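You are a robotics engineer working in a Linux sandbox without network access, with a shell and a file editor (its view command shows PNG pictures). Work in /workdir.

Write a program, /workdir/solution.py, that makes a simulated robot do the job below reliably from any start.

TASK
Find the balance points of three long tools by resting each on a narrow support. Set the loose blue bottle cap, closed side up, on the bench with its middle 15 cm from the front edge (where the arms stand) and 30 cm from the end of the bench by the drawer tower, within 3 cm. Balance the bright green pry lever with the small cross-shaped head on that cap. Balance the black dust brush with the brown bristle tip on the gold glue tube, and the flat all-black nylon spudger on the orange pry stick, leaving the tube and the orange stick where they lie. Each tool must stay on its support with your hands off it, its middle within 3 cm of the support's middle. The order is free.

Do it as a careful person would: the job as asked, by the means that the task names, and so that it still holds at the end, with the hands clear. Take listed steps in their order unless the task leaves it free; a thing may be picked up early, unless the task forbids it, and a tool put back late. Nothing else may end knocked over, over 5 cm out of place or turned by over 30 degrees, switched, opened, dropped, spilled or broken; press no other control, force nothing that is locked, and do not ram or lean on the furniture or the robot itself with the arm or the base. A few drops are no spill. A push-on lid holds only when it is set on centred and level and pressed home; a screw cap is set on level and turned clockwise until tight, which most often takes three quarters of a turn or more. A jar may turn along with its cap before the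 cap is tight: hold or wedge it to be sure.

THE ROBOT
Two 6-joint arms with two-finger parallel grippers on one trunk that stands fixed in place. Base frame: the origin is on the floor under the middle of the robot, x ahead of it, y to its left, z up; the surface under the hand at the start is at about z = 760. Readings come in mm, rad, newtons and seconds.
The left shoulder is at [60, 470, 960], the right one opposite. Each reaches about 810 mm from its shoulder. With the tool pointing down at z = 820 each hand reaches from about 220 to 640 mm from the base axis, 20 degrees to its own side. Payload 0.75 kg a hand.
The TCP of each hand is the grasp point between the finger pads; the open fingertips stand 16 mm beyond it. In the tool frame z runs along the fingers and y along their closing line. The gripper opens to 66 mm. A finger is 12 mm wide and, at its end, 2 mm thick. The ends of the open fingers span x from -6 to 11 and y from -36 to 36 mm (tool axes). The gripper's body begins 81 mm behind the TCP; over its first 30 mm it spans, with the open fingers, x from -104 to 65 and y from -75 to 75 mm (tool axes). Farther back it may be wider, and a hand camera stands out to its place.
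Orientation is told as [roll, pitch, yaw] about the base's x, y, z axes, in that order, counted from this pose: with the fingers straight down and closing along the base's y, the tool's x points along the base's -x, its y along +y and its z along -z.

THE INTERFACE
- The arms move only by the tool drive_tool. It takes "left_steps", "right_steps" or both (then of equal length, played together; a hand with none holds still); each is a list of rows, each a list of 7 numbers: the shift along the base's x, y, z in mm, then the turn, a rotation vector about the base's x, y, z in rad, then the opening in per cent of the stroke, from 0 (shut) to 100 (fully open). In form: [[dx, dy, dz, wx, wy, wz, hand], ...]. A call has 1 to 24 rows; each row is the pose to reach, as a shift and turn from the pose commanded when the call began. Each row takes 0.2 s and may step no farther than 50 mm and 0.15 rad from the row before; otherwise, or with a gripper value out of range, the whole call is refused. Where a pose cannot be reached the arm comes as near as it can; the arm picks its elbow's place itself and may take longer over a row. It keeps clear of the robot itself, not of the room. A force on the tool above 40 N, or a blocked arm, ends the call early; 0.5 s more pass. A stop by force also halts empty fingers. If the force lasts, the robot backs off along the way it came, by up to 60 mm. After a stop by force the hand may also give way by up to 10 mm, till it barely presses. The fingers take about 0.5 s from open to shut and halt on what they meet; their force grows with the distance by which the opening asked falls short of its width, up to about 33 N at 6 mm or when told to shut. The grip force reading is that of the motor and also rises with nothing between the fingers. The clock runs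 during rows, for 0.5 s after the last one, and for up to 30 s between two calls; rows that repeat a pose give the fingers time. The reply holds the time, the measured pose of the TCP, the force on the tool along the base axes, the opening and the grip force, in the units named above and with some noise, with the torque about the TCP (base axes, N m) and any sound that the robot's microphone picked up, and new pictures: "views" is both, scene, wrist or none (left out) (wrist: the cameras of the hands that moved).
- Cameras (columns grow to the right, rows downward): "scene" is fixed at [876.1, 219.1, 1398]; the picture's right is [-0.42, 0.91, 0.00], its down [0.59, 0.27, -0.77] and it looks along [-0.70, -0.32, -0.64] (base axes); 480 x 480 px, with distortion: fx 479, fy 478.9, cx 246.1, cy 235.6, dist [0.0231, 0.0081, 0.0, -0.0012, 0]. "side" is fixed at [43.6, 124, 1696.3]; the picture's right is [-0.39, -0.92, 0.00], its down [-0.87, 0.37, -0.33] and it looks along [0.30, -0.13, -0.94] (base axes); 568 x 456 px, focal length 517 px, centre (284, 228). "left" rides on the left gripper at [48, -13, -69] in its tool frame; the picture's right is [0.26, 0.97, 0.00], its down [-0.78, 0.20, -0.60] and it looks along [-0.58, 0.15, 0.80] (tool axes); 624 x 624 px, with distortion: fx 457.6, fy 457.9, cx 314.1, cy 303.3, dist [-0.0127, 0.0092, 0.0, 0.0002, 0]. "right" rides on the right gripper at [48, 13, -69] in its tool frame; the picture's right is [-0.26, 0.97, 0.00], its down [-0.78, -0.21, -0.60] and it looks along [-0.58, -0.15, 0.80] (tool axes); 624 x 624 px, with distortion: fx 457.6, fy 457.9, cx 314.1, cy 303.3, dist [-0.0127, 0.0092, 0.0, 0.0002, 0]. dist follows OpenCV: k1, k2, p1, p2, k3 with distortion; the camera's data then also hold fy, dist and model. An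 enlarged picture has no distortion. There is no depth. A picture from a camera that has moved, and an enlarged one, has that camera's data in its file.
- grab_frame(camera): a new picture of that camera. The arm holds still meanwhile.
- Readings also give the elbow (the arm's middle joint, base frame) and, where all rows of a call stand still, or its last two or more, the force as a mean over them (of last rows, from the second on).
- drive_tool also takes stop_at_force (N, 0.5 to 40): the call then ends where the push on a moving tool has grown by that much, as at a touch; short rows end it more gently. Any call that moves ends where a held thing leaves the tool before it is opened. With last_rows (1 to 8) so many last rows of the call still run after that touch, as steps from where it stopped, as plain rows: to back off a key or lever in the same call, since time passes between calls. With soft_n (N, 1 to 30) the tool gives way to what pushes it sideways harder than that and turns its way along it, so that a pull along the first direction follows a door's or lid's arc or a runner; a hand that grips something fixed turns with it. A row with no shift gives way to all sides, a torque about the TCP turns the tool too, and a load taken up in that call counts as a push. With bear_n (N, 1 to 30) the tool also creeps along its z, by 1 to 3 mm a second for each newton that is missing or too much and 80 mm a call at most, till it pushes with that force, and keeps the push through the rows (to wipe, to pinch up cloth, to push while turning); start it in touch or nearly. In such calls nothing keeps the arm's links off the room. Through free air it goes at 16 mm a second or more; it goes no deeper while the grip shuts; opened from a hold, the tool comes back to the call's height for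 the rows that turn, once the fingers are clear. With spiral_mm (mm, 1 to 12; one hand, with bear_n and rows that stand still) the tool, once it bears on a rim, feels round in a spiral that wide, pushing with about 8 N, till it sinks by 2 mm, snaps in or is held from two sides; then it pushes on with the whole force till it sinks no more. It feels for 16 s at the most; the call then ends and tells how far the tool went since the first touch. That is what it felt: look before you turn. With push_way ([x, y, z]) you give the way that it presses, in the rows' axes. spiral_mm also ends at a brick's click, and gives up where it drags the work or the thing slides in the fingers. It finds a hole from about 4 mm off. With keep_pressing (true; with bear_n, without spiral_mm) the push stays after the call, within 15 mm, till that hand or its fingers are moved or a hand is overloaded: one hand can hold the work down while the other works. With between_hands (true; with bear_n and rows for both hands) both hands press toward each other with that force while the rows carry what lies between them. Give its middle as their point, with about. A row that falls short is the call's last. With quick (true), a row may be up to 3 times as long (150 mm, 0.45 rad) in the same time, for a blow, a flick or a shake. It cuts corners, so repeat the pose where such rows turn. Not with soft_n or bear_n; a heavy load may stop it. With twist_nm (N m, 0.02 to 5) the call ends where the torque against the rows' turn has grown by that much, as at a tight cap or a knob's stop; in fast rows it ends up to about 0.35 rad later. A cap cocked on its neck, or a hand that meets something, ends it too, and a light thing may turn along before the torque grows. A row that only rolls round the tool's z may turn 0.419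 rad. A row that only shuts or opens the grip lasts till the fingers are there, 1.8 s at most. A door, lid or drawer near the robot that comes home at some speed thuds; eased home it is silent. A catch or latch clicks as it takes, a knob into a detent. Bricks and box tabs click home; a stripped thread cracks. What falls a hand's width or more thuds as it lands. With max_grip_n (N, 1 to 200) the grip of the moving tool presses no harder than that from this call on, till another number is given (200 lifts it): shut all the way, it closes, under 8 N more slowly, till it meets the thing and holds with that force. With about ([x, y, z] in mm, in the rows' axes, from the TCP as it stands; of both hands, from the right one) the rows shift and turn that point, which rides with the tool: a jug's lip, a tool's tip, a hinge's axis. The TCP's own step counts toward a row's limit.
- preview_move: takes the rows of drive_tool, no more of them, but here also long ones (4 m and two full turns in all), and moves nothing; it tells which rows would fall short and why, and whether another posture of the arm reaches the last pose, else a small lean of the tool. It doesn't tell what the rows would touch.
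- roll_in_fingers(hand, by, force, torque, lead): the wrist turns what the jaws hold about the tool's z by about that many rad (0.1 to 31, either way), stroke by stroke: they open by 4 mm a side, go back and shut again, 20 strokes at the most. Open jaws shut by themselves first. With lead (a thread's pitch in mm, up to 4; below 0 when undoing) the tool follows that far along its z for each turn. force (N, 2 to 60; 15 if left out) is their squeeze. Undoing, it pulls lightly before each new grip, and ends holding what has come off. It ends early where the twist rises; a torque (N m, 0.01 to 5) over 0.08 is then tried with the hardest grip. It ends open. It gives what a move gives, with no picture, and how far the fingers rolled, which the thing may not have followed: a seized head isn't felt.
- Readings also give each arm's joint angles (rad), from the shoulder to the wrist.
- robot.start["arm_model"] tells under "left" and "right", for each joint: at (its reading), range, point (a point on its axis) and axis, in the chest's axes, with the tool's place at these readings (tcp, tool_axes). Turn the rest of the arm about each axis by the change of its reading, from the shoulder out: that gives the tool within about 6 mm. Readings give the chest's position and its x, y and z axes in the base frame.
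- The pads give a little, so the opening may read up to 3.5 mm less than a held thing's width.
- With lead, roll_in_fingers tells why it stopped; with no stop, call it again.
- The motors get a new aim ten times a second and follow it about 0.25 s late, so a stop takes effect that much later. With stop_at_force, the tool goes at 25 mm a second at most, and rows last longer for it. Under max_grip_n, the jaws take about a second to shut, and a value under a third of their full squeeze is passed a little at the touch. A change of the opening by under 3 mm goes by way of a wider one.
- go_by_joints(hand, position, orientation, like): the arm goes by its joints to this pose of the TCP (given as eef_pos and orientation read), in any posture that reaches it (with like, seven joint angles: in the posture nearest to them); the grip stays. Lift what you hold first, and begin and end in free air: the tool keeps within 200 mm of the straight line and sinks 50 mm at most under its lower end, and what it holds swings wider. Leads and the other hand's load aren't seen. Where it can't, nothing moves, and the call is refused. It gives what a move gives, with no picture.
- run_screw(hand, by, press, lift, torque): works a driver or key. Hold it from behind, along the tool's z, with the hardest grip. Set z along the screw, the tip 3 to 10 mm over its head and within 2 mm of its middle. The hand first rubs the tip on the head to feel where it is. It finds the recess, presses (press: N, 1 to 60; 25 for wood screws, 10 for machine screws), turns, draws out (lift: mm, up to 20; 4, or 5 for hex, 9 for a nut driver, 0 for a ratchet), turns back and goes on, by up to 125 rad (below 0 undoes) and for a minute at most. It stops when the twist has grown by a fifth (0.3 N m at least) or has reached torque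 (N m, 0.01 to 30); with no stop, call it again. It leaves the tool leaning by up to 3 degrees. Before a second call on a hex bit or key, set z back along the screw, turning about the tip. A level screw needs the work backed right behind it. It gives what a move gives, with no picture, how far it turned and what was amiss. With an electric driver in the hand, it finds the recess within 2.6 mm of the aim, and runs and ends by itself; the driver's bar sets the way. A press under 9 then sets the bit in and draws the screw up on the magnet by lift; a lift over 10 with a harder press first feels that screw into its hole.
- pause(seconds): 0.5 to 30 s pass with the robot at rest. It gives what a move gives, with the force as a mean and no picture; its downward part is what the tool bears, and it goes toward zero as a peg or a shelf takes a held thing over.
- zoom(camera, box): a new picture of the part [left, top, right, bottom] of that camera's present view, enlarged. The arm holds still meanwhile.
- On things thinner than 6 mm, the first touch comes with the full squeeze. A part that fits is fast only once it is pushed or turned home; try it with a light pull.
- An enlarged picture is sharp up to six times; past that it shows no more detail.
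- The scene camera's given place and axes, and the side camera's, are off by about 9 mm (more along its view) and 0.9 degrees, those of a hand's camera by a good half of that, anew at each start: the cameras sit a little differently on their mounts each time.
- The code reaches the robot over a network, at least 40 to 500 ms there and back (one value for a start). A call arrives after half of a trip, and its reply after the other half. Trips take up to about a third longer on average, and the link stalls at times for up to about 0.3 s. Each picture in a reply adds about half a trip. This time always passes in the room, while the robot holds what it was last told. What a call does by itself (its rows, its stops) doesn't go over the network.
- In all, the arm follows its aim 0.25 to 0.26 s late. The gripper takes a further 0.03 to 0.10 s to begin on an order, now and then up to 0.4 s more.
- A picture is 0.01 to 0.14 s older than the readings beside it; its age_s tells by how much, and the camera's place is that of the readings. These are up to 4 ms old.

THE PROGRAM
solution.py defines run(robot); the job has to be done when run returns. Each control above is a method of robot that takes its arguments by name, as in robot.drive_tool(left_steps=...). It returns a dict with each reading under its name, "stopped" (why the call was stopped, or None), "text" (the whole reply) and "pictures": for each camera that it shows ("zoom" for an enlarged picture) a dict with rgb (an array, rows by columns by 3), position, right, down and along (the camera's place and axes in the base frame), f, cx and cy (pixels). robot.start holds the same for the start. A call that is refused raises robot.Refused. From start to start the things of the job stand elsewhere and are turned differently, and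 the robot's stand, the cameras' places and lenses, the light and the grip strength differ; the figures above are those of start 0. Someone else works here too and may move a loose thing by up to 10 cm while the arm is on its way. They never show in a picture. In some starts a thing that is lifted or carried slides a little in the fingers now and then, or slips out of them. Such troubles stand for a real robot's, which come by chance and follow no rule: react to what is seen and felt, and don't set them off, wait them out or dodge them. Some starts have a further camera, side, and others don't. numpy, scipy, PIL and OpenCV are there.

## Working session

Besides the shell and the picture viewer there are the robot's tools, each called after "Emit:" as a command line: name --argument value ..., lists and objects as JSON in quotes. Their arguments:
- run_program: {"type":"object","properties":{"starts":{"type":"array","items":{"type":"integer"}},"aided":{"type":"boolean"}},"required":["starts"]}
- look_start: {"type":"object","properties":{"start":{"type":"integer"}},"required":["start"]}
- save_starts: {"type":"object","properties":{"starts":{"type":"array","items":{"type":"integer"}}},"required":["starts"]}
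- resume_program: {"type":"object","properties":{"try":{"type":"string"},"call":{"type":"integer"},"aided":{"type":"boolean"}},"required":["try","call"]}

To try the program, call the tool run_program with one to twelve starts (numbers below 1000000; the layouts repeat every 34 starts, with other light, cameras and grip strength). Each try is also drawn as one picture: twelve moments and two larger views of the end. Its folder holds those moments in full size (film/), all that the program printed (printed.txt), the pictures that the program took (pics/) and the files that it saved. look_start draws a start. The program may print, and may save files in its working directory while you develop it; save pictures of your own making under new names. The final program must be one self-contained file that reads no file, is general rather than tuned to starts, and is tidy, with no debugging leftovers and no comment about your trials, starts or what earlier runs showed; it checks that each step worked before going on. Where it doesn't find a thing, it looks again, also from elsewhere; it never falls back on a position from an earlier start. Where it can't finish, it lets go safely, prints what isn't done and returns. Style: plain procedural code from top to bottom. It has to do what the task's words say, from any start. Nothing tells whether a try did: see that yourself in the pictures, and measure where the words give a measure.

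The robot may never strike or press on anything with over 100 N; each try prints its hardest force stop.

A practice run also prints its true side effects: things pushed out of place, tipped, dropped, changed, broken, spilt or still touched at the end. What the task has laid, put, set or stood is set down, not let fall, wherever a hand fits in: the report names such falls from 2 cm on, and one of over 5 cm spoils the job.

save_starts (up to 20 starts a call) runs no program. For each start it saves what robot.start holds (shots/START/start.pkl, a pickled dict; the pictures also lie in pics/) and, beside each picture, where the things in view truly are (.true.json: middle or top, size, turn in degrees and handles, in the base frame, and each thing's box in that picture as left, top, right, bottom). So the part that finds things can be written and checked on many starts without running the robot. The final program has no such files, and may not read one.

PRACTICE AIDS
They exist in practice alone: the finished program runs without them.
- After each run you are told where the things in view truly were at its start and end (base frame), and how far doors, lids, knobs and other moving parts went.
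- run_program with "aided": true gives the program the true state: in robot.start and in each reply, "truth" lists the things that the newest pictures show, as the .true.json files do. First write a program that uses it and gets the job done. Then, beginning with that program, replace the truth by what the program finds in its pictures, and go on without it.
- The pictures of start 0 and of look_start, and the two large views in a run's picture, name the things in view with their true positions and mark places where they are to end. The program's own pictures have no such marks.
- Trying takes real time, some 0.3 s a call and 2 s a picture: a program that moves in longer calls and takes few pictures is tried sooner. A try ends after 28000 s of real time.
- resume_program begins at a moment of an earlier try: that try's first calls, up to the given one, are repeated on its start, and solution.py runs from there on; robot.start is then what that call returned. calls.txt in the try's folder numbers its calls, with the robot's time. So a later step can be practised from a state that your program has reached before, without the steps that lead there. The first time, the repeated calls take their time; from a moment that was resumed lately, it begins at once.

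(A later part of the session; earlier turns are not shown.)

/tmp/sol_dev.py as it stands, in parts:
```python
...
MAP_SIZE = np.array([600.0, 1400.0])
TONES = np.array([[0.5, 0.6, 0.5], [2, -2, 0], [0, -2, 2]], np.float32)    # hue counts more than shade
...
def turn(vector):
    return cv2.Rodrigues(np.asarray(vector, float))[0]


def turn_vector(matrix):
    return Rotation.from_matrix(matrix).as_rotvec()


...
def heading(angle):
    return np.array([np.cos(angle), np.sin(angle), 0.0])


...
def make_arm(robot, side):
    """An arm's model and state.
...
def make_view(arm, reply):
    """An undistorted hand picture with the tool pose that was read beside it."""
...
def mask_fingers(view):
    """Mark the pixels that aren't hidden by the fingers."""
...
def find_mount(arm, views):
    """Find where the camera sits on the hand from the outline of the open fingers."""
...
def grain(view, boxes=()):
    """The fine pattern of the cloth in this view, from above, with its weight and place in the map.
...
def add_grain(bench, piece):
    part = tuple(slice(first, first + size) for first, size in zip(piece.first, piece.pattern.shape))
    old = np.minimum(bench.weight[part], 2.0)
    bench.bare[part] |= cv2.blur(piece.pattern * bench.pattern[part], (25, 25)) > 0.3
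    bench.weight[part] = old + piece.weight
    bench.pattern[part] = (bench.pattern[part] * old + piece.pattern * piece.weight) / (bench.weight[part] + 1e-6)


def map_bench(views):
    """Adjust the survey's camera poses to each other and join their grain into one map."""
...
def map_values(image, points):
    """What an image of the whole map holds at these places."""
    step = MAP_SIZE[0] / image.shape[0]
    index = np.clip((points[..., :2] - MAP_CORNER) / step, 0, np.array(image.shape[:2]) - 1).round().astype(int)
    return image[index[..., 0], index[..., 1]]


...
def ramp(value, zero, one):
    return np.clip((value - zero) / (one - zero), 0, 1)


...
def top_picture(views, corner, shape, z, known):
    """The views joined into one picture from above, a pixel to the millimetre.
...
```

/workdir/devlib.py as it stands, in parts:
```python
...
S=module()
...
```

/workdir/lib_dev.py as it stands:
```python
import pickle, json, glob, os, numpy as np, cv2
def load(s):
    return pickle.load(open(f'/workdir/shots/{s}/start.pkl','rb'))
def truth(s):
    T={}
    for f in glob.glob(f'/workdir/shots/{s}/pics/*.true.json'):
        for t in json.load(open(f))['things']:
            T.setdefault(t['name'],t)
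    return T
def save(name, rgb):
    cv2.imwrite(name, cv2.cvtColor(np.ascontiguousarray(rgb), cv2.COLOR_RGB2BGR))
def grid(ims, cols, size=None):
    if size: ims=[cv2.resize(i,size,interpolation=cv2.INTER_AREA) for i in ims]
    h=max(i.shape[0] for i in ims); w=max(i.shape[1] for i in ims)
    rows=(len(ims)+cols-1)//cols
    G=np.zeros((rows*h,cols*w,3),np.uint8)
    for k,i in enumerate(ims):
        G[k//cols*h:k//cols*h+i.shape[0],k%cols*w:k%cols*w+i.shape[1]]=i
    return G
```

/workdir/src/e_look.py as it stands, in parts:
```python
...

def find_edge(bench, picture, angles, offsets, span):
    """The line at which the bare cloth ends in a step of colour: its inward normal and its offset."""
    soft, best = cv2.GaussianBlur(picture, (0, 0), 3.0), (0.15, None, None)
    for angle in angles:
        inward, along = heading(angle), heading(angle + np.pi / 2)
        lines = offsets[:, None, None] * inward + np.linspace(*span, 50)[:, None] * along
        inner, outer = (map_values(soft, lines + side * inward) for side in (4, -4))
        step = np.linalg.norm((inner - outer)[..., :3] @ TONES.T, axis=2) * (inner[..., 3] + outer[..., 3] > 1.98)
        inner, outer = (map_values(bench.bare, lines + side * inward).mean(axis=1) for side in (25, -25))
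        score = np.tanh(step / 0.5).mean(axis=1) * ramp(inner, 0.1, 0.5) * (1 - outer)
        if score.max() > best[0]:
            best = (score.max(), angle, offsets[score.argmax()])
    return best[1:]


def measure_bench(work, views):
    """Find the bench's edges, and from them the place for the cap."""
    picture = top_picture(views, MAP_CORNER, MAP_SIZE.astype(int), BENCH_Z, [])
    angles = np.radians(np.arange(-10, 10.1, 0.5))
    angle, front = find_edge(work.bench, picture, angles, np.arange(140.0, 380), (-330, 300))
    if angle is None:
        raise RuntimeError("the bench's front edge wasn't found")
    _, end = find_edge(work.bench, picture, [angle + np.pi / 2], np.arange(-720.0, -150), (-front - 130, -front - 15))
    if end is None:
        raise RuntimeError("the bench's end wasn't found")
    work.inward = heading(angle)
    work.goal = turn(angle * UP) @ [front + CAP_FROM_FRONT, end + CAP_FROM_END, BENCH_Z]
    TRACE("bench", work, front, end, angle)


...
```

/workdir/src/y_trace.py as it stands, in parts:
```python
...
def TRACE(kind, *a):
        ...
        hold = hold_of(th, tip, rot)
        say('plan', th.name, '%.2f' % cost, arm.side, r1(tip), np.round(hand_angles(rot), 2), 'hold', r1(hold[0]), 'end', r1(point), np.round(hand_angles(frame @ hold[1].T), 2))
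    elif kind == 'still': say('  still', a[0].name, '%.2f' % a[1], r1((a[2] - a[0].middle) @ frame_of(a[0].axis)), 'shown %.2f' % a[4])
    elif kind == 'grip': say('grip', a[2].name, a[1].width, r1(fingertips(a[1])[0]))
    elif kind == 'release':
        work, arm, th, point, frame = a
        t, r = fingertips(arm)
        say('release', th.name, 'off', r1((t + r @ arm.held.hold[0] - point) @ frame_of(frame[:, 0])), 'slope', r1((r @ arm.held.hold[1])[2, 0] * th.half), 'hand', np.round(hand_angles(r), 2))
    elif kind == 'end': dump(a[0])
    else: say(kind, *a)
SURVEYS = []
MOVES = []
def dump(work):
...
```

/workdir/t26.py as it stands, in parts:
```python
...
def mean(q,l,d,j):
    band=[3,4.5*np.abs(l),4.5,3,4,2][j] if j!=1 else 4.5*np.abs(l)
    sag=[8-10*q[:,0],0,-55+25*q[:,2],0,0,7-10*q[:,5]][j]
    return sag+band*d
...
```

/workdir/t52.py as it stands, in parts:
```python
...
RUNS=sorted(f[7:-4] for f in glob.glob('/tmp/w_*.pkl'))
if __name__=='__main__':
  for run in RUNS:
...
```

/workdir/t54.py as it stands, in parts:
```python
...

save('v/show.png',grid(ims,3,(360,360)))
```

Emit:
run_program --starts '[258,368,370,338]' --aided true

```text
start 258: the program ran to its end; ended at 275 s after 103 calls; force stops 0; side effects: none; picture: runs/028_start258/film.png
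truly, at the start (base frame, mm): bottle cap middle [520.0, -160.0, 768.0], turned -90.0 degrees; repair bench top [460.0, 360.0, 760.0], turned -90.0 degrees; pry lever middle [491.0, -277.0, 762.0], turned -90.0 degrees; dust brush middle [323.0, -18.0, 764.0], turned -90.0 degrees; glue tube middle [441.0, -43.0, 769.0], turned 0.0 degrees; nylon spudger middle [421.0, 65.0, 762.0], turned -90.0 degrees; pry stick middle [417.0, 186.0, 761.0], turned 51.0 degrees; charger switch middle [614.0, -166.0, 783.0], turned to -12.0 degrees (shut -12.0, open 12.0); screen cloth middle [619.0, -277.0, 763.0], its own corners [[546.0, -218.0, 763.0], [561.0, -345.0, 765.0], [689.0, -335.0, 763.0], [673.0, -208.0, 763.0]], 100% lying open; water bottle middle [604.0, -405.0, 844.0], turned 73.0 degrees; glue cap middle [441.0, -2.0, 769.0], turned 0.0 degrees; battery charger middle [690.0, -140.0, 787.0], turned -93.0 degrees; battery clip middle [722.0, -142.0, 813.0], turned to -0.0 degrees (shut 0.0, open 100.0); warming plate switch middle [672.0, -15.0, 791.0], turned to -12.0 degrees (shut -12.0, open 12.0); screw dish middle [565.0, 125.0, 767.0], turned -90.0 degrees; temperature dial middle [663.0, 22.0, 790.0], turned to 0.0 degrees (shut 0.0, open 120.0)
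truly, at the end (base frame, mm): bottle cap middle [411.0, -153.0, 768.0], turned -80.0 degrees; repair bench top [460.0, 360.0, 760.0], turned -90.0 degrees; pry lever middle [414.0, -152.0, 778.0], turned -89.0 degrees; dust brush middle [323.0, -18.0, 764.0], turned -90.0 degrees; glue tube middle [441.0, -43.0, 769.0], turned 0.0 degrees; nylon spudger middle [421.0, 65.0, 762.0], turned -90.0 degrees; pry stick middle [417.0, 186.0, 761.0], turned 51.0 degrees; water bottle middle [604.0, -405.0, 844.0], turned 73.0 degrees; screen cloth middle [619.0, -277.0, 763.0], its own corners [[546.0, -218.0, 763.0], [561.0, -345.0, 765.0], [689.0, -335.0, 763.0], [673.0, -208.0, 763.0]], 100% lying open
truly, parts that move: charger switch turns from -12 (shut) to 12 (open) degrees: -12 at the start, -12 to -12 on the way, -12 at the end; battery clip turns from 0 (shut) to 100 (open) degrees: -0 at the start, -0 to -0 on the way, -0 at the end; warming plate switch turns from -12 (shut) to 12 (open) degrees: -12 at the start, -12 to -12 on the way, -12 at the end; temperature dial turns from 0 (shut) to 120 (open) degrees: 0 at the start, 0 to 0 on the way, 0 at the end; start key slides from 0 (shut) to 2 (open) mm: -0 at the start, -0 to -0 on the way, -0 at the end; bath lid turns from 0 (shut) to 100 (open) degrees: -0 at the start, -0 to -0 on the way, -0 at the end; minus contact pin slides from 0 (shut) to 1 (open) mm: -0 at the start, -0 to -0 on the way, -0 at the end; plus contact pin slides from 0 (shut) to 1 (open) mm: -0 at the start, -0 to -0 on the way, -0 at the end

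start 368: the program ran to its end; ended at 255 s after 85 calls; force stops 0; side effects: none; picture: runs/028_start368/film.png
truly, at the start (base frame, mm): bottle cap middle [520.0, -160.0, 768.0], turned -90.0 degrees; pry lever middle [483.0, -314.0, 762.0], turned -90.0 degrees; dust brush middle [364.0, 26.0, 764.0], turned -90.0 degrees; glue tube middle [441.0, -43.0, 769.0], turned 0.0 degrees; nylon spudger middle [379.0, 95.0, 762.0], turned -90.0 degrees; pry stick middle [331.0, 176.0, 761.0], turned -61.0 degrees; glue cap middle [441.0, -2.0, 769.0], turned 0.0 degrees; screw dish middle [565.0, 125.0, 767.0], turned -90.0 degrees; water bottle middle [626.0, -389.0, 844.0], turned 70.0 degrees; screen cloth middle [619.0, -277.0, 763.0], its own corners [[546.0, -218.0, 763.0], [561.0, -345.0, 765.0], [689.0, -335.0, 763.0], [673.0, -208.0, 763.0]], 100% lying open; charger switch middle [614.0, -166.0, 783.0], turned to -12.0 degrees (shut -12.0, open 12.0); temperature dial middle [663.0, 22.0, 790.0], turned to 0.0 degrees (shut 0.0, open 120.0); battery charger middle [690.0, -140.0, 787.0], turned -93.0 degrees; warming plate switch middle [672.0, -15.0, 791.0], turned to -12.0 degrees (shut -12.0, open 12.0); battery clip middle [722.0, -142.0, 813.0], turned to -0.0 degrees (shut 0.0, open 100.0); bath lid middle [817.0, -335.0, 877.0], turned to -0.0 degrees (shut 0.0, open 100.0)
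truly, at the end (base frame, mm): bottle cap middle [411.0, -152.0, 768.0], turned -90.0 degrees; pry lever middle [415.0, -152.0, 778.0], turned -98.0 degrees; dust brush middle [364.0, 26.0, 764.0], turned -90.0 degrees; glue tube middle [441.0, -43.0, 769.0], turned 0.0 degrees; nylon spudger middle [379.0, 95.0, 762.0], turned -90.0 degrees; pry stick middle [331.0, 176.0, 761.0], turned -61.0 degrees; water bottle middle [626.0, -389.0, 844.0], turned 70.0 degrees; screen cloth middle [619.0, -277.0, 763.0], its own corners [[546.0, -218.0, 763.0], [561.0, -345.0, 765.0], [689.0, -335.0, 763.0], [673.0, -208.0, 763.0]], 100% lying open
truly, parts that move: charger switch turns from -12 (shut) to 12 (open) degrees: -12 at the start, -12 to -12 on the way, -12 at the end; temperature dial turns from 0 (shut) to 120 (open) degrees: 0 at the start, 0 to 0 on the way, 0 at the end; warming plate switch turns from -12 (shut) to 12 (open) degrees: -12 at the start, -12 to -12 on the way, -12 at the end; battery clip turns from 0 (shut) to 100 (open) degrees: -0 at the start, -0 to -0 on the way, -0 at the end; bath lid turns from 0 (shut) to 100 (open) degrees: -0 at the start, -0 to -0 on the way, -0 at the end; start key slides from 0 (shut) to 2 (open) mm: -0 at the start, -0 to -0 on the way, -0 at the end

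start 370: the program ran to its end; ended at 271 s after 98 calls; force stops 0; side effects: none; picture: runs/028_start370/film.png
truly, at the start (base frame, mm): bottle cap middle [520.0, -260.0, 768.0], turned -90.0 degrees; repair bench top [460.0, 260.0, 760.0], turned -90.0 degrees; pry lever middle [439.0, -445.0, 762.0], turned -90.0 degrees; dust brush middle [325.0, -6.0, 764.0], turned -90.0 degrees; glue tube middle [441.0, -143.0, 769.0], turned 0.0 degrees; nylon spudger middle [422.0, 52.0, 762.0], turned -90.0 degrees; pry stick middle [398.0, 183.0, 761.0], turned 110.0 degrees; glue cap middle [441.0, -102.0, 769.0], turned 0.0 degrees; screw dish middle [565.0, 25.0, 767.0], turned -90.0 degrees; water bottle middle [580.0, -507.0, 844.0], turned -23.0 degrees; charger switch middle [614.0, -266.0, 783.0], turned to -12.0 degrees (shut -12.0, open 12.0); screen cloth middle [619.0, -377.0, 763.0], its own corners [[546.0, -318.0, 763.0], [561.0, -445.0, 765.0], [688.0, -435.0, 763.0], [673.0, -308.0, 763.0]], 100% lying open; temperature dial middle [663.0, -78.0, 790.0], turned to 0.0 degrees (shut 0.0, open 120.0); battery charger middle [690.0, -240.0, 787.0], turned -93.0 degrees; battery clip middle [722.0, -242.0, 813.0], turned to -0.0 degrees (shut 0.0, open 100.0); warming plate switch middle [672.0, -115.0, 791.0], turned to -12.0 degrees (shut -12.0, open 12.0)
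truly, at the end (base frame, mm): bottle cap middle [411.0, -248.0, 768.0], turned -90.0 degrees; repair bench top [460.0, 260.0, 760.0], turned -90.0 degrees; pry lever middle [415.0, -249.0, 778.0], turned -120.0 degrees; dust brush middle [325.0, -6.0, 764.0], turned -90.0 degrees; glue tube middle [441.0, -143.0, 769.0], turned 0.0 degrees; nylon spudger middle [422.0, 52.0, 762.0], turned -90.0 degrees; pry stick middle [398.0, 183.0, 761.0], turned 110.0 degrees; water bottle middle [580.0, -507.0, 844.0], turned -23.0 degrees; glue cap middle [441.0, -102.0, 769.0], turned 0.0 degrees; screen cloth middle [619.0, -377.0, 763.0], its own corners [[546.0, -318.0, 763.0], [561.0, -445.0, 765.0], [688.0, -435.0, 763.0], [673.0, -308.0, 763.0]], 100% lying open; charger switch middle [614.0, -266.0, 783.0], turned to -12.0 degrees (shut -12.0, open 12.0)
truly, parts that move: charger switch turns from -12 (shut) to 12 (open) degrees: -12 at the start, -12 to -12 on the way, -12 at the end; temperature dial turns from 0 (shut) to 120 (open) degrees: 0 at the start, 0 to 0 on the way, 0 at the end; battery clip turns from 0 (shut) to 100 (open) degrees: -0 at the start, -0 to -0 on the way, -0 at the end; warming plate switch turns from -12 (shut) to 12 (open) degrees: -12 at the start, -12 to -12 on the way, -12 at the end; start key slides from 0 (shut) to 2 (open) mm: -0 at the start, -0 to -0 on the way, -0 at the end; bath lid turns from 0 (shut) to 100 (open) degrees: -0 at the start, -0 to -0 on the way, -0 at the end
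survey: the bench's end wasn't found

start 338: the program ran to its end; ended at 244 s after 90 calls; force stops 0; side effects: none; picture: runs/028_start338/film.png
truly, at the start (base frame, mm): bottle cap middle [520.0, -160.0, 768.0], turned -90.0 degrees; repair bench top [460.0, 360.0, 760.0], turned -90.0 degrees; pry lever middle [477.0, -317.0, 762.0], turned -90.0 degrees; dust brush middle [388.0, 42.0, 764.0], turned -90.0 degrees; glue tube middle [441.0, -43.0, 769.0], turned 0.0 degrees; nylon spudger middle [416.0, 153.0, 762.0], turned -90.0 degrees; pry stick middle [347.0, 259.0, 761.0], turned -40.0 degrees; glue cap middle [441.0, -2.0, 769.0], turned 0.0 degrees; screw dish middle [565.0, 125.0, 767.0], turned -90.0 degrees; temperature dial middle [663.0, 22.0, 790.0], turned to 0.0 degrees (shut 0.0, open 120.0); warming plate switch middle [672.0, -15.0, 791.0], turned to -12.0 degrees (shut -12.0, open 12.0); charger switch middle [614.0, -166.0, 783.0], turned to -12.0 degrees (shut -12.0, open 12.0); water bottle middle [589.0, -408.0, 844.0], turned 174.0 degrees; screen cloth middle [619.0, -277.0, 763.0], its own corners [[546.0, -218.0, 763.0], [561.0, -345.0, 765.0], [689.0, -335.0, 763.0], [673.0, -208.0, 763.0]], 100% lying open; warming plate middle [780.0, 40.0, 795.0], turned -88.0 degrees; battery charger middle [690.0, -140.0, 787.0], turned -93.0 degrees
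truly, at the end (base frame, mm): bottle cap middle [409.0, -151.0, 768.0], turned -90.0 degrees; repair bench top [460.0, 360.0, 760.0], turned -90.0 degrees; pry lever middle [414.0, -151.0, 778.0], turned -91.0 degrees; dust brush middle [388.0, 42.0, 764.0], turned -90.0 degrees; glue tube middle [441.0, -43.0, 769.0], turned 0.0 degrees; nylon spudger middle [416.0, 153.0, 762.0], turned -90.0 degrees; pry stick middle [347.0, 259.0, 761.0], turned -40.0 degrees; water bottle middle [589.0, -408.0, 844.0], turned 174.0 degrees; screen cloth middle [619.0, -277.0, 763.0], its own corners [[546.0, -218.0, 763.0], [561.0, -345.0, 765.0], [689.0, -335.0, 763.0], [673.0, -208.0, 763.0]], 100% lying open
truly, parts that move: temperature dial turns from 0 (shut) to 120 (open) degrees: 0 at the start, 0 to 0 on the way, 0 at the end; warming plate switch turns from -12 (shut) to 12 (open) degrees: -12 at the start, -12 to -12 on the way, -12 at the end; charger switch turns from -12 (shut) to 12 (open) degrees: -12 at the start, -12 to -12 on the way, -12 at the end; battery clip turns from 0 (shut) to 100 (open) degrees: -0 at the start, -0 to -0 on the way, -0 at the end; start key slides from 0 (shut) to 2 (open) mm: -0 at the start, -0 to -0 on the way, -0 at the end; bath lid turns from 0 (shut) to 100 (open) degrees: -0 at the start, -0 to -0 on the way, -0 at the end
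```

```bash
cd /workdir; grep -h "FAULT\|RESULT\|TROUBLE\|STOPPED\|^bench" runs/028_*/trace.txt | cut -c1-140; ls runs/028_start370 runs/028_start370/pics | head -20 | tr '\n' ' '; echo; cat runs/028_start370/pics/$(ls runs/028_start370/pics | grep json | sed -n 6p) | cut -c1-500; head -c 600 runs/028_start370/calls.txt; grep -h "^bench" runs/02[2-7]*/trace.txt | awk '{print $2,$3,$4}' | tr '\n' ';' | cut -c1-1500; grep -n "def top_picture" -A22 src/d_things.py
```

```text
bench [263.0, -456.0] 0.5 goal [414.3, -152.4, 760.0]
FAULT move [21.2, -84.1, 0.0] to [513.6, -360.3, 762.5] bottle [604.0, -405.0, 844.0]
RESULT False True
bench [263.0, -452.0] 0.0 goal [413.0, -152.0, 760.0]
FAULT move [18.0, -93.4, 0.0] to [493.9, -410.3, 762.5] bottle [589.0, -408.0, 844.0]
RESULT False True
bench [263.0, -450.0] 0.0 goal [413.0, -150.0, 760.0]
FAULT move [50.7, -78.3, 0.0] to [530.9, -390.7, 762.5] bottle [626.0, -389.0, 844.0]
RESULT False True
TROUBLE the bench's end wasn't found
bench [263.0, -548.0] 0.0 goal [413.0, -248.0, 760.0]
FAULT move [70.2, 1.6, 0.0] to [508.1, -443.7, 762.5] bottle [580.0, -507.0, 844.0]
RESULT False True
runs/028_start370: calls.txt film film.png pics printed.txt solution.py trace.txt  runs/028_start370/pics: 000_left.json 000_left.png 000_right.json 000_right.png 000_scene.json 000_scene.png 000_side.json 000_side.png 002_left.json 002_left.png 
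{"position": [294.2, 274.8, 1069.5], "right": [-0.2338, 0.9646, 0.1223], "down": [0.9578, 0.2069, 0.1995], "along": [0.167, 0.1639, -0.9723], "f": 457.6, "cx": 314.1, "cy": 303.3, "fy": 457.9, "dist": [-0.0127, 0.0092, 0.0, 0.0002, 0], "model": "radial", "age_s": 0.121}
1 2.4 s drive_tool
2 6.5 s drive_tool
3 8.8 s drive_tool
4 11.1 s drive_tool
5 13.4 s drive_tool
6 16.1 s drive_tool
7 19.5 s drive_tool
8 22.1 s drive_tool
9 24.4 s drive_tool
10 26.7 s drive_tool
11 29.0 s drive_tool
12 31.7 s drive_tool
13 41.9 s drive_tool
14 45.0 s drive_tool
15 47.6 s drive_tool
16 49.9 s drive_tool
17 52.2 s drive_tool
18 54.5 s drive_tool
19 57.2 s drive_tool
20 60.5 s drive_tool
21 63.2 s drive_tool
22 65.5 s drive_tool
23 67.8 s drive_tool
24 70.1 s drive_tool
25 73.0 s drive_tool
26 92.6 s drive_tool
27 95.1 s drive_tool
28 98.3 s drive_tool
29 100.5 s drive_tool
30[262.0, -450.0] 0.0;[215.0, -511.0] 0.0;[263.0, -505.0] 0.5;[262.0, -449.0] 0.0;[265.0, -455.0] 0.0;[212.0, -499.0] 0.5;[214.0, -500.0] 0.0;[214.0, -487.0] 0.0;[214.0, -503.0] 0.0;[262.0, -489.0] -0.5;[262.0, -446.0] 0.0;[262.0, -455.0] 0.5;[213.0, -486.0] 0.0;[214.0, -499.0] 0.0;[263.0, -456.0] 0.5;[214.0, -504.0] 0.5;[263.0, -456.0] 0.5;[214.0, -500.0] 0.0;[214.0, -498.0] 0.0;[263.0, -454.0] 0.0;[214.0, -510.0] 0.5;[214.0, -504.0] 0.0;[214.0, -498.0] 0.0;[214.0, -503.0] 0.0;[265.0, -451.0] -0.5;[213.0, -498.0] 0.0;[263.0, -450.0] 0.0;[215.0, -495.0] -0.5;[263.0, -548.0] 0.0;[263.0, -452.0] 0.0;[262.0, -492.0] -0.5;[215.0, -508.0] 0.0;[214.0, -499.0] 0.0;[263.0, -449.0] 0.0;[263.0, -501.0] 0.0;[264.0, -350.0] 0.0;[213.0, -503.0] 0.5;[262.0, -444.0] 0.0;[262.0, -455.0] 0.5;[263.0, -456.0] 0.0;[262.0, -448.0] 0.0;[264.0, -501.0] 0.0;[215.0, -500.0] 0.0;[215.0, -503.0] 0.0;[263.0, -451.0] 0.0;[263.0, -456.0] 0.5;[215.0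, -498.0] 0.0;[263.0, -454.0] 0.0;[262.0, -448.0] 0.0;[212.0, -487.0] 0.0;[214.0, -504.0] 0.0;[263.0, -442.0] -0.5;[265.0, -451.0] -0.5;[263.0, -450.0] 0.0;[215.0, -495.0] -0.5;[263.0, -548.0] 0.0;
141:def top_picture(views, corner, shape, z, known):
142-    """The views joined into one picture from above, a pixel to the millimetre.
143-
144-    A fourth channel tells where it has data; the known things are left out of that.
145-    """
146-    picture, best = np.zeros((*shape, 3), np.float32), np.zeros(shape, np.float32)
147-    for view in sorted(views, key=lambda view: view.pos[1]):
148-        flat = from_above(view, cv2.GaussianBlur(view.log, (0, 0), 0.6), corner, 1.0, shape, z)
149-        cosine = steepness(view, corner, 1.0, shape, z)
150-        shared = (cosine > 0.7) & (best > 0.7)
151-        if shared.any():
152-            flat += np.median((picture - flat)[shared].mean(axis=1))
153-        better = cosine > np.maximum(best, 0.45)
154-        picture[better], best[better] = flat[better], cosine[better]
155-    for thing in known:
156-        ends = on_bench(views[0], project(views[0], spine(thing, thing.middle, thing.axis)), z)
157-        cv2.line(best, *(tuple(int(round(v)) for v in (end[:2] - corner)[::-1]) for end in ends), 0, 3)
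158-    return np.dstack([picture, (best > 0).astype(np.float32)])
159-
160-
161-def match_stripes(thing, picture, corner, z):
162-    """The best matches of the thing's stripes in a picture from above, as (score, middle, axis)."""
163-    def difference(one, other):
```

Emit:
save_starts --starts '[370]'

```text
shots/370: start.pkl, pics/000_scene.true.json, pics/000_right.true.json, pics/000_left.true.json, pics/000_side.true.json
```

```bash
cd /workdir; cat > t56.py <<'E'
# rebuild a survey from a try's pics
from devlib import *
import json,types,sys
from PIL import Image
def survey_pics(run,start,first=0):
    rb=types.SimpleNamespace(start=start); arms={h:S.make_arm(rb,h) for h in ('left','right')}
    for a in arms.values(): S.make_view(a,start)
    files=[f for f in sorted(glob.glob(f'runs/{run}/pics/*.json')) if '/000_' not in f][first:first+10]
    V=[]
    for f in files:
        p=json.load(open(f)); side=f.split('_')[-1][:-5]; a=arms[side]; p['rgb']=np.array(Image.open(f[:-5]+'.png').convert('RGB'))
        axes=S.turn(S.turn_vector(np.array([p['right'],p['down'],p['along']]).T))
        a.rot=axes@a.mount[1].T; a.pos=np.array(p['position'])-a.rot@a.mount[0]; a.width=65.9
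        V.append(S.make_view(a,dict(pictures={side:p})))
    for a in arms.values():
        own=[v for v in V if v.arm is a]; print(S.find_mount(a,own),end=' ')
        for v in own: S.mask_fingers(v)
    return arms,V,S.map_bench(V)
def edge_scores(bench,picture,angle,offsets,span):
    soft=cv2.GaussianBlur(picture,(0,0),3.0)
    inward,along=S.heading(angle),S.heading(angle+np.pi/2)
    lines=offsets[:,None,None]*inward+np.linspace(*span,50)[:,None]*along
    inner,outer=(S.map_values(soft,lines+side*inward) for side in (4,-4))
    ok=(inner[...,3]+outer[...,3]>1.98)
    step=np.linalg.norm((inner-outer)[...,:3]@S.TONES.T,axis=2)*ok
    i,o=(S.map_values(bench.bare,lines+side*inward).mean(axis=1) for side in (25,-25))
    st=np.tanh(step/0.5).mean(axis=1)
    return st,i,o,ok.mean(axis=1),st*S.ramp(i,0.1,0.5)*(1-o)
if __name__=='__main__':
  ims=[]
  for first in (0,10):
    arms,V,bench=survey_pics('028_start370',load(370),first)
    pic=S.top_picture(V,S.MAP_CORNER,S.MAP_SIZE.astype(int),760.,[])
    off=np.arange(-720.,-150); R=edge_scores(bench,pic,np.pi/2,off,(-263-130,-263-15))
    k=np.argmax(R[0]*(off<-500)*(off>-600)); print(off[k],[round(float(r[k]),2) for r in R],[np.round(v.shift).tolist() for v in V[5:]])
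    im=np.clip(np.exp(pic[...,:3])-12,0,255).astype(np.uint8).copy(); im2=im.copy(); im2[bench.bare[::2,::2],1]=200
    ims+= [im[50:500,50:550],im2[50:500,50:550]]
  save('v/show.png',grid(ims,2,(500,450)))
E
sleep 5; ls shots/370 && python t56.py
```

```text
pics
start.pkl
True True -550.0 [0.59, 0.16, 0.06, 1.0, 0.08] [[1.0, -1.0, 0.0], [1.0, 0.0, 0.0], [1.0, 1.0, 1.0], [-0.0, 2.0, 1.0], [-1.0, 1.0, 2.0]]
True True -550.0 [0.61, 0.32, 0.0, 1.0, 0.34] [[1.0, -2.0, 0.0], [1.0, 0.0, 0.0], [0.0, 1.0, 1.0], [-0.0, 1.0, 1.0], [-1.0, 1.0, 2.0]]
```

View /workdir/v/show.png

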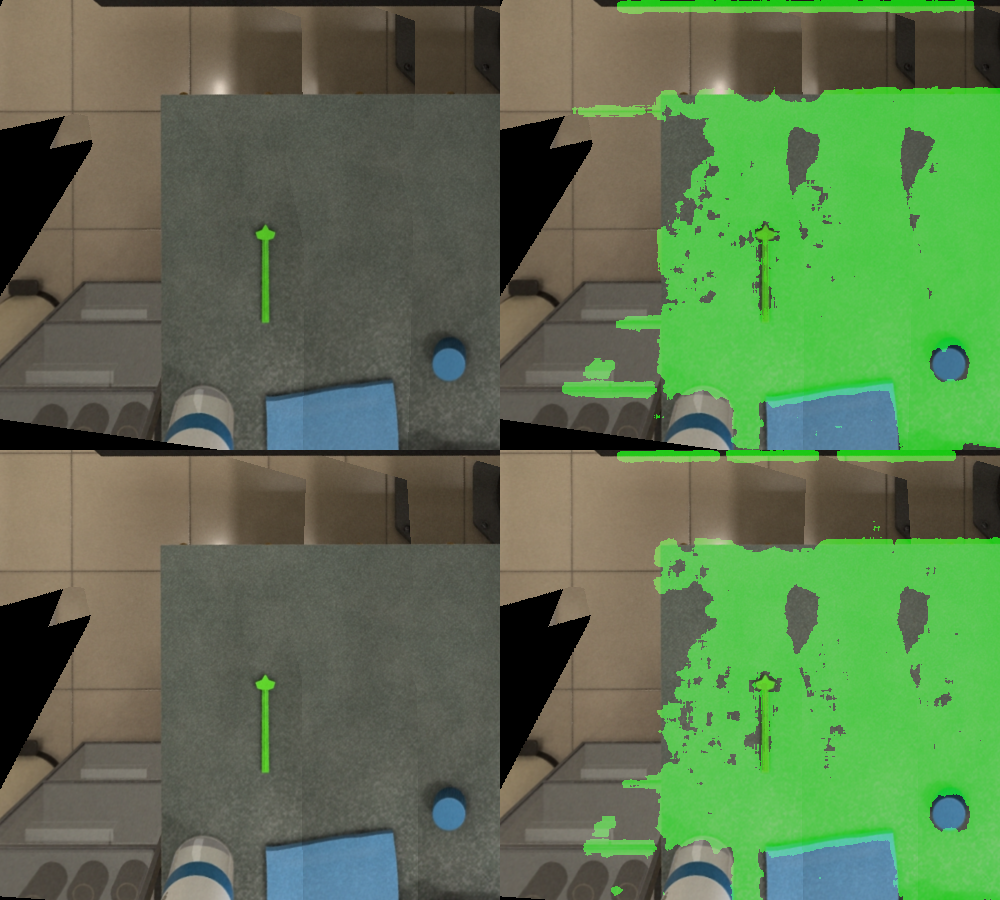

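```bash
cd /workdir; cat > t57.py <<'E'
from t56 import *
import os
def scores(bench,picture,angle,offsets,span,ins):
    soft=cv2.GaussianBlur(picture,(0,0),3.0)
    inward,along=S.heading(angle),S.heading(angle+np.pi/2)
    lines=offsets[:,None,None]*inward+np.linspace(*span,50)[:,None]*along
    inner,outer=(S.map_values(soft,lines+side*inward) for side in (4,-4))
    step=np.linalg.norm((inner-outer)[...,:3]@S.TONES.T,axis=2)*(inner[...,3]+outer[...,3]>1.98)
    b=lambda side:S.map_values(bench.bare,lines+side*inward).mean(axis=1)
    st=np.tanh(step/0.5).mean(axis=1); out=[]
    for inn in ins:
        sc=st*S.ramp(np.mean([b(k) for k in inn],axis=0),0.1,0.5)*(1-b(-25)); k=sc.argmax()
        out.append((offsets[k],sc[k],sc[np.abs(offsets-offsets[k])>12].max()))
    return out
res=[]
for f in sorted(glob.glob('/tmp/w_*.pkl')):
    D=pickle.load(open(f,'rb')); V=D['V']
    shape=(S.MAP_SIZE/S.GRAIN_STEP).astype(int)
    bench=types.SimpleNamespace(pattern=np.zeros(shape,np.float32),weight=np.zeros(shape,np.float32),bare=np.zeros(shape,bool),first=np.zeros(2,int))
    for v in V: v.log=np.log(v.rgb.astype(np.float32)+12); S.add_grain(bench,S.grain(v))
    pic=S.top_picture(V,S.MAP_CORNER,S.MAP_SIZE.astype(int),760.,[])
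    a=np.arctan2(D['inward'][1],D['inward'][0]); ins=[(25,),(25,55),(25,50,75)]
    F=scores(bench,pic,a,np.arange(140.,380),(-330,300),ins); front=F[0][0]
    E=scores(bench,pic,a+np.pi/2,np.arange(-720.,-150),(-front-130,-front-15),ins)
    res.append([F,E])
    if E[0][1]<0.55 or E[1][2]>0.2 or F[1][2]>0.2: print(f[-7:-4],'F',' '.join('%d:%.2f/%.2f'%x for x in F),' E',' '.join('%d:%.2f/%.2f'%x for x in E))
R=np.array(res); print('min best',R[...,1].min(0),'max second',R[...,2].max(0),'max ratio',(R[...,2]/R[...,1]).max(0),'moved',np.abs(R[...,0]-R[...,:1,0]).max(0))
arms,V,bench=survey_pics('028_start370',load(370),0); pic=S.top_picture(V,S.MAP_CORNER,S.MAP_SIZE.astype(int),760.,[])
print(' '.join('%d:%.2f/%.2f'%x for x in scores(bench,pic,np.pi/2,np.arange(-720.,-150),(-393,-278),ins)))
E
time python t57.py
```

```text
104 F 262:0.92/0.35 262:0.92/0.35 262:0.92/0.35  E -450:0.56/0.37 -450:0.56/0.51 -450:0.56/0.51
106 F 215:0.92/0.43 215:0.92/0.60 215:0.92/0.61  E -511:0.74/0.24 -511:0.74/0.24 -511:0.74/0.24
107 F 263:0.90/0.37 263:0.90/0.37 263:0.90/0.37  E -505:0.60/0.18 -505:0.60/0.18 -505:0.60/0.18
108 F 262:0.91/0.36 262:0.91/0.36 262:0.91/0.36  E -449:0.53/0.33 -449:0.53/0.51 -449:0.53/0.51
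111 F 265:0.90/0.38 265:0.90/0.38 265:0.90/0.38  E -455:0.63/0.53 -455:0.63/0.53 -455:0.63/0.53
112 F 212:0.73/0.26 212:0.73/0.26 212:0.73/0.26  E -499:0.64/0.26 -499:0.64/0.26 -499:0.64/0.26
113 F 214:0.81/0.30 214:0.81/0.51 214:0.81/0.53  E -500:0.75/0.31 -500:0.75/0.31 -500:0.75/0.31
114 F 214:0.55/0.18 214:0.55/0.18 214:0.55/0.22  E -487:0.67/0.26 -487:0.67/0.26 -487:0.67/0.26
115 F 214:0.90/0.25 214:0.90/0.49 214:0.90/0.50  E -503:0.70/0.27 -503:0.70/0.27 -503:0.70/0.27
116 F 262:0.89/0.35 262:0.89/0.35 262:0.89/0.35  E -489:0.66/0.30 -489:0.66/0.30 -489:0.66/0.30
117 F 262:0.90/0.35 262:0.90/0.35 262:0.90/0.35  E -446:0.55/0.31 -446:0.55/0.45 -446:0.55/0.45
118 F 262:0.91/0.35 262:0.91/0.35 262:0.91/0.35  E -455:0.59/0.36 -455:0.59/0.50 -455:0.59/0.50
114 F 213:0.57/0.19 213:0.57/0.21 213:0.57/0.25  E -486:0.69/0.28 -486:0.69/0.28 -486:0.69/0.28
119 F 214:0.91/0.23 214:0.91/0.42 214:0.91/0.43  E -499:0.61/0.39 -499:0.61/0.39 -499:0.61/0.39
120 F 263:0.90/0.34 263:0.90/0.34 263:0.90/0.34  E -456:0.56/0.35 -456:0.56/0.44 -456:0.56/0.44
121 F 214:0.89/0.26 214:0.89/0.54 214:0.89/0.54  E -504:0.68/0.25 -504:0.68/0.25 -504:0.68/0.25
122 F 263:0.90/0.37 263:0.90/0.37 263:0.90/0.37  E -456:0.57/0.35 -456:0.57/0.46 -456:0.57/0.46
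123 F 214:0.92/0.26 214:0.92/0.54 214:0.92/0.55  E -500:0.82/0.35 -500:0.82/0.35 -500:0.82/0.35
128 F 214:0.82/0.30 214:0.82/0.50 214:0.82/0.52  E -498:0.80/0.33 -498:0.80/0.33 -498:0.80/0.33
133 F 263:0.91/0.37 263:0.91/0.37 263:0.91/0.37  E -454:0.57/0.35 -454:0.57/0.50 -454:0.57/0.50
140 F 214:0.92/0.24 214:0.92/0.57 214:0.92/0.60  E -510:0.81/0.21 -510:0.81/0.33 -510:0.81/0.33
149 F 214:0.92/0.26 214:0.92/0.53 214:0.92/0.55  E -504:0.63/0.23 -504:0.63/0.23 -504:0.63/0.23
124 F 214:0.92/0.29 214:0.92/0.51 214:0.92/0.52  E -498:0.68/0.24 -498:0.68/0.24 -498:0.68/0.24
125 F 214:0.92/0.25 214:0.92/0.58 214:0.92/0.58  E -503:0.71/0.26 -503:0.71/0.26 -503:0.71/0.26
127 F 265:0.90/0.40 265:0.90/0.40 265:0.90/0.40  E -451:0.63/0.38 -451:0.63/0.50 -451:0.63/0.50
129 F 213:0.92/0.28 213:0.92/0.48 213:0.92/0.49  E -498:0.79/0.36 -498:0.79/0.36 -498:0.79/0.36
130 F 263:0.91/0.37 263:0.91/0.37 263:0.91/0.37  E -450:0.63/0.35 -450:0.63/0.46 -450:0.63/0.45
131 F 215:0.91/0.29 215:0.91/0.57 215:0.91/0.58  E -495:0.74/0.31 -495:0.74/0.31 -495:0.74/0.31
132 F 263:0.91/0.39 263:0.91/0.39 263:0.91/0.39  E -548:0.31/0.05 -550:0.51/0.05 -550:0.51/0.05
134 F 263:0.90/0.38 263:0.90/0.38 263:0.90/0.38  E -452:0.59/0.34 -452:0.59/0.46 -452:0.59/0.46
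135 F 262:0.90/0.35 262:0.90/0.35 262:0.90/0.35  E -492:0.69/0.25 -492:0.69/0.25 -492:0.69/0.25
174 F 215:0.92/0.48 215:0.92/0.64 215:0.92/0.64  E -508:0.67/0.26 -508:0.67/0.29 -508:0.67/0.29
240 F 262:0.91/0.35 262:0.91/0.35 262:0.91/0.35  E -448:0.66/0.40 -448:0.66/0.51 -448:0.66/0.51
243 F 264:0.93/0.33 264:0.93/0.33 264:0.93/0.33  E -501:0.69/0.30 -501:0.69/0.30 -501:0.69/0.30
249 F 215:0.84/0.28 215:0.84/0.48 215:0.84/0.49  E -500:0.63/0.27 -500:0.63/0.27 -500:0.63/0.27
251 F 215:0.64/0.24 215:0.64/0.24 215:0.64/0.32  E -503:0.62/0.23 -503:0.62/0.23 -503:0.62/0.23
254 F 263:0.91/0.28 263:0.91/0.28 263:0.91/0.28  E -451:0.66/0.37 -451:0.66/0.58 -451:0.66/0.58
258 F 263:0.91/0.33 263:0.91/0.33 263:0.91/0.33  E -456:0.53/0.34 -456:0.53/0.49 -456:0.53/0.49
264 F 215:0.84/0.27 215:0.84/0.49 215:0.84/0.50  E -498:0.67/0.30 -498:0.67/0.30 -498:0.67/0.30
269 F 263:0.92/0.36 263:0.92/0.36 263:0.92/0.36  E -454:0.52/0.33 -454:0.52/0.50 -454:0.52/0.50
min best [[0.55 0.55 0.55]
 [0.31 0.51 0.51]] max second [[0.48 0.64 0.64]
 [0.53 0.58 0.58]] max ratio [[0.53 0.69 0.69]
 [0.84 0.96 0.96]] moved [[0. 0. 0.]
 [0. 2. 2.]]
True True -544:0.12/0.05 -550:0.56/0.05 -550:0.56/0.05
real	0m41.323s
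user	0m47.961s
sys	0m1.245s
```

```bash
cd /workdir; cat > t58.py <<'E'
from t56 import *
def rebuilt(run):
    D=pickle.load(open(glob.glob(f'/tmp/w_*{run}.pkl')[0],'rb')); V=D['V']
    shape=(S.MAP_SIZE/S.GRAIN_STEP).astype(int)
    bench=types.SimpleNamespace(pattern=np.zeros(shape,np.float32),weight=np.zeros(shape,np.float32),bare=np.zeros(shape,bool),first=np.zeros(2,int))
    for v in V: v.log=np.log(v.rgb.astype(np.float32)+12); S.add_grain(bench,S.grain(v))
    return D,bench,S.top_picture(V,S.MAP_CORNER,S.MAP_SIZE.astype(int),760.,[])
if __name__=='__main__':
  ims=[]
  for run in sys.argv[1:]:
    D,bench,pic=rebuilt(run); front=D['goal']@D['inward']-150
    off=np.arange(-720.,-150); R=edge_scores(bench,pic,np.arctan2(D['inward'][1],D['inward'][0])+np.pi/2,off,(-front-130,-front-15))
    sc=R[4]; k=sc.argmax(); k2=np.argmax(sc*(np.abs(off-off[k])>12)); print(run,[(off[j],[round(float(r[j]),2) for r in R]) for j in (k,k2)])
    im=np.clip(np.exp(pic[...,:3])-12,0,255).astype(np.uint8).copy(); im2=im.copy(); im2[bench.bare[::2,::2],1]=200
    for j,c in ((k,(255,0,0)),(k2,(0,0,255))): cv2.line(im2,(int(off[j]+760),int(front-120+15)),(int(off[j]+760),int(front-120+130)),c,1)
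    ims+=[im[70:340,150:420],im2[70:340,150:420]]
  save('v/show.png',grid(ims,4,(270,270)))
E
python t58.py 111 258 104 119 240 106
```

```text
111 [(np.float64(-455.0), [0.69, 1.0, 0.08, 1.0, 0.63]), (np.float64(-265.0), [0.62, 0.98, 0.14, 1.0, 0.53])]
258 [(np.float64(-456.0), [0.56, 1.0, 0.06, 1.0, 0.53]), (np.float64(-474.0), [0.36, 0.72, 0.04, 1.0, 0.34])]
104 [(np.float64(-450.0), [0.64, 1.0, 0.12, 1.0, 0.56]), (np.float64(-468.0), [0.41, 0.88, 0.1, 1.0, 0.37])]
119 [(np.float64(-499.0), [0.68, 1.0, 0.1, 1.0, 0.61]), (np.float64(-283.0), [0.86, 1.0, 0.54, 1.0, 0.39])]
240 [(np.float64(-448.0), [0.74, 1.0, 0.1, 1.0, 0.66]), (np.float64(-461.0), [0.4, 1.0, 0.02, 1.0, 0.4])]
106 [(np.float64(-511.0), [0.77, 1.0, 0.04, 1.0, 0.74]), (np.float64(-524.0), [0.24, 1.0, 0.0, 1.0, 0.24])]
```

View /workdir/v/show.png

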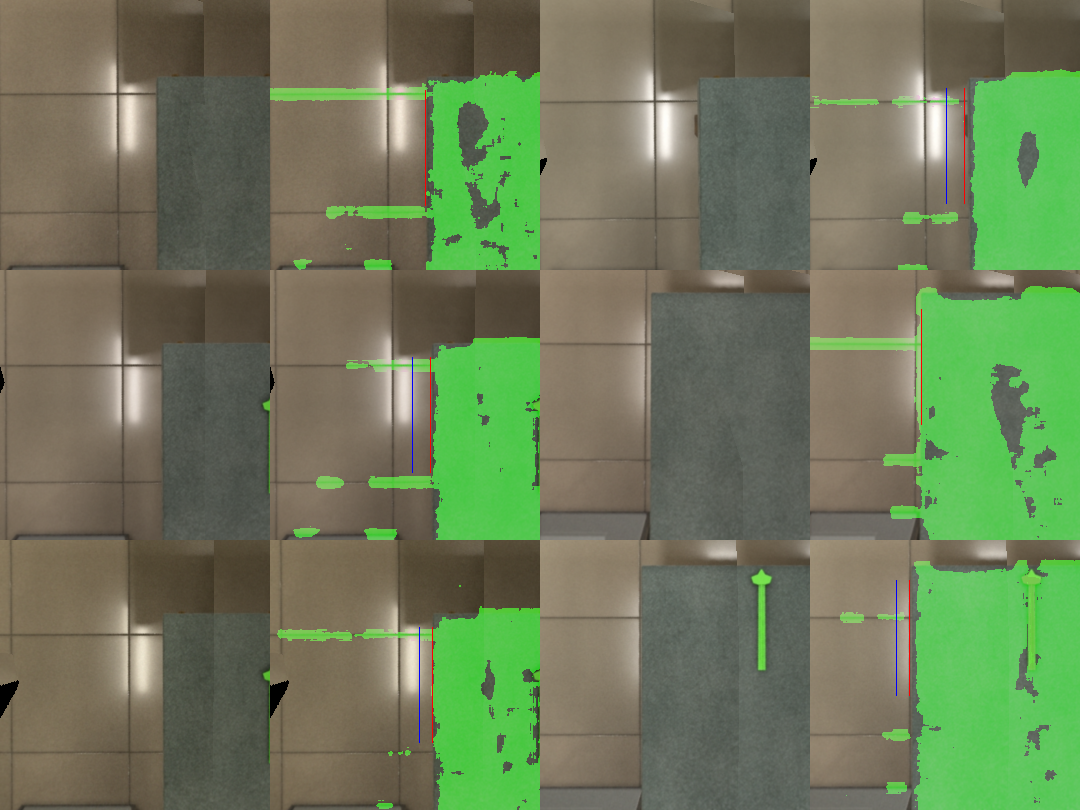

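```bash
cd /workdir; python - <<'E'
p='src/e_look.py'; s=open(p).read()
old=s[s.index('def find_edge'):s.index('def measure_bench')]
new='''def find_edge(bench, picture, angles, offsets, span):
    """The line at which the bare cloth ends in a step of colour: its inward normal and its offset."""
    def contrast(*sides):
        one, other = (map_values(soft, lines + side * inward) for side in sides)
        return np.tanh(2 * np.linalg.norm((one - other)[..., :3] @ TONES.T, axis=2)) * (one + other > 1.98)[..., 3]

    def bare(side):
        return np.mean([map_values(bench.bare, lines + side * far * inward) for far in range(15, 100, 15)], (0, 2))

    soft, best = cv2.GaussianBlur(picture, (0, 0), 3.0), (0.15, None, None)
    for angle in angles:
        inward, along = heading(angle), heading(angle + np.pi / 2)
        lines = offsets[:, None, None] * inward + np.linspace(*span, 50)[:, None] * along
        score = (contrast(-4, 4) * (1 - contrast(9, 40))).mean(axis=1) * ramp(bare(1), 0.1, 0.5) * (1 - bare(-1))
        TRACE("edge", angle, offsets, score)
        if score.max() > best[0]:
            best = (score.max(), angle, offsets[score.argmax()])
    return best[1:]


'''
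open(p,'w').write(s.replace(old,new))
p='src/y_trace.py'; s=open(p).read()
s=s.replace("    elif kind == 'end':","    elif kind == 'edge': EDGES.append(a)\n    elif kind == 'end':").replace("SURVEYS = []","SURVEYS = []\nEDGES = []")
open(p,'w').write(s)
E
cat > t59.py <<'E'
from t58 import *
import re
S.say=lambda *a:None
def test(V,bench):
    S.EDGES.clear(); w=types.SimpleNamespace(bench=bench); t0=time.time(); S.measure_bench(w,V); out=[]
    for group in (S.EDGES[:-1],S.EDGES[-1:]):
        a,off,sc=max(group,key=lambda e:e[2].max()); k=sc.argmax(); r=sc*(np.abs(off-off[k])>12)
        out.append((off[k],sc[k],r.max(),off[r.argmax()]-off[k]))
    return out,w.goal,time.time()-t0
res=[]
for f in sorted(glob.glob('/tmp/w_*.pkl')):
    D,bench,pic=rebuilt(f[7:-4]); o,g,t=test(D['V'],bench); res.append((o,g-D['goal']))
    if max(o[0][2]/o[0][1],o[1][2]/o[1][1])>0.42 or min(o[0][1],o[1][1])<0.4: print(f[-7:-4],' '.join('%d:%.2f/%.2f(%d)'%x for x in o),(g-D['goal'])[:2].round(1))
R=np.array([r[0] for r in res]); print('min best',R[...,1].min(0),'max ratio',(R[...,2]/R[...,1]).max(0),'goal change',np.abs([r[1] for r in res]).max(0),np.mean([r[1] for r in res],axis=0),'time',t)
arms,V,bench=survey_pics('028_start370',load(370),0); print(test(V,bench))
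E
time python t59.py
```

```text
min best [0.45 0.44] max ratio [0.25 0.41] goal change [1. 2. 0.] [-0.01  0.35  0.  ] time 0.5557630062103271
True True ([(np.float64(263.0), np.float64(0.7331784963607788), np.float64(0.15230113064249357), np.float64(-46.0)), (np.float64(-549.0), np.float64(0.5288602352142334), np.float64(0.052580255456268786), np.float64(41.0))], array([ 413., -249.,  760.]), 0.5384109020233154)
real	1m5.325s
user	1m14.347s
sys	0m1.420s
```

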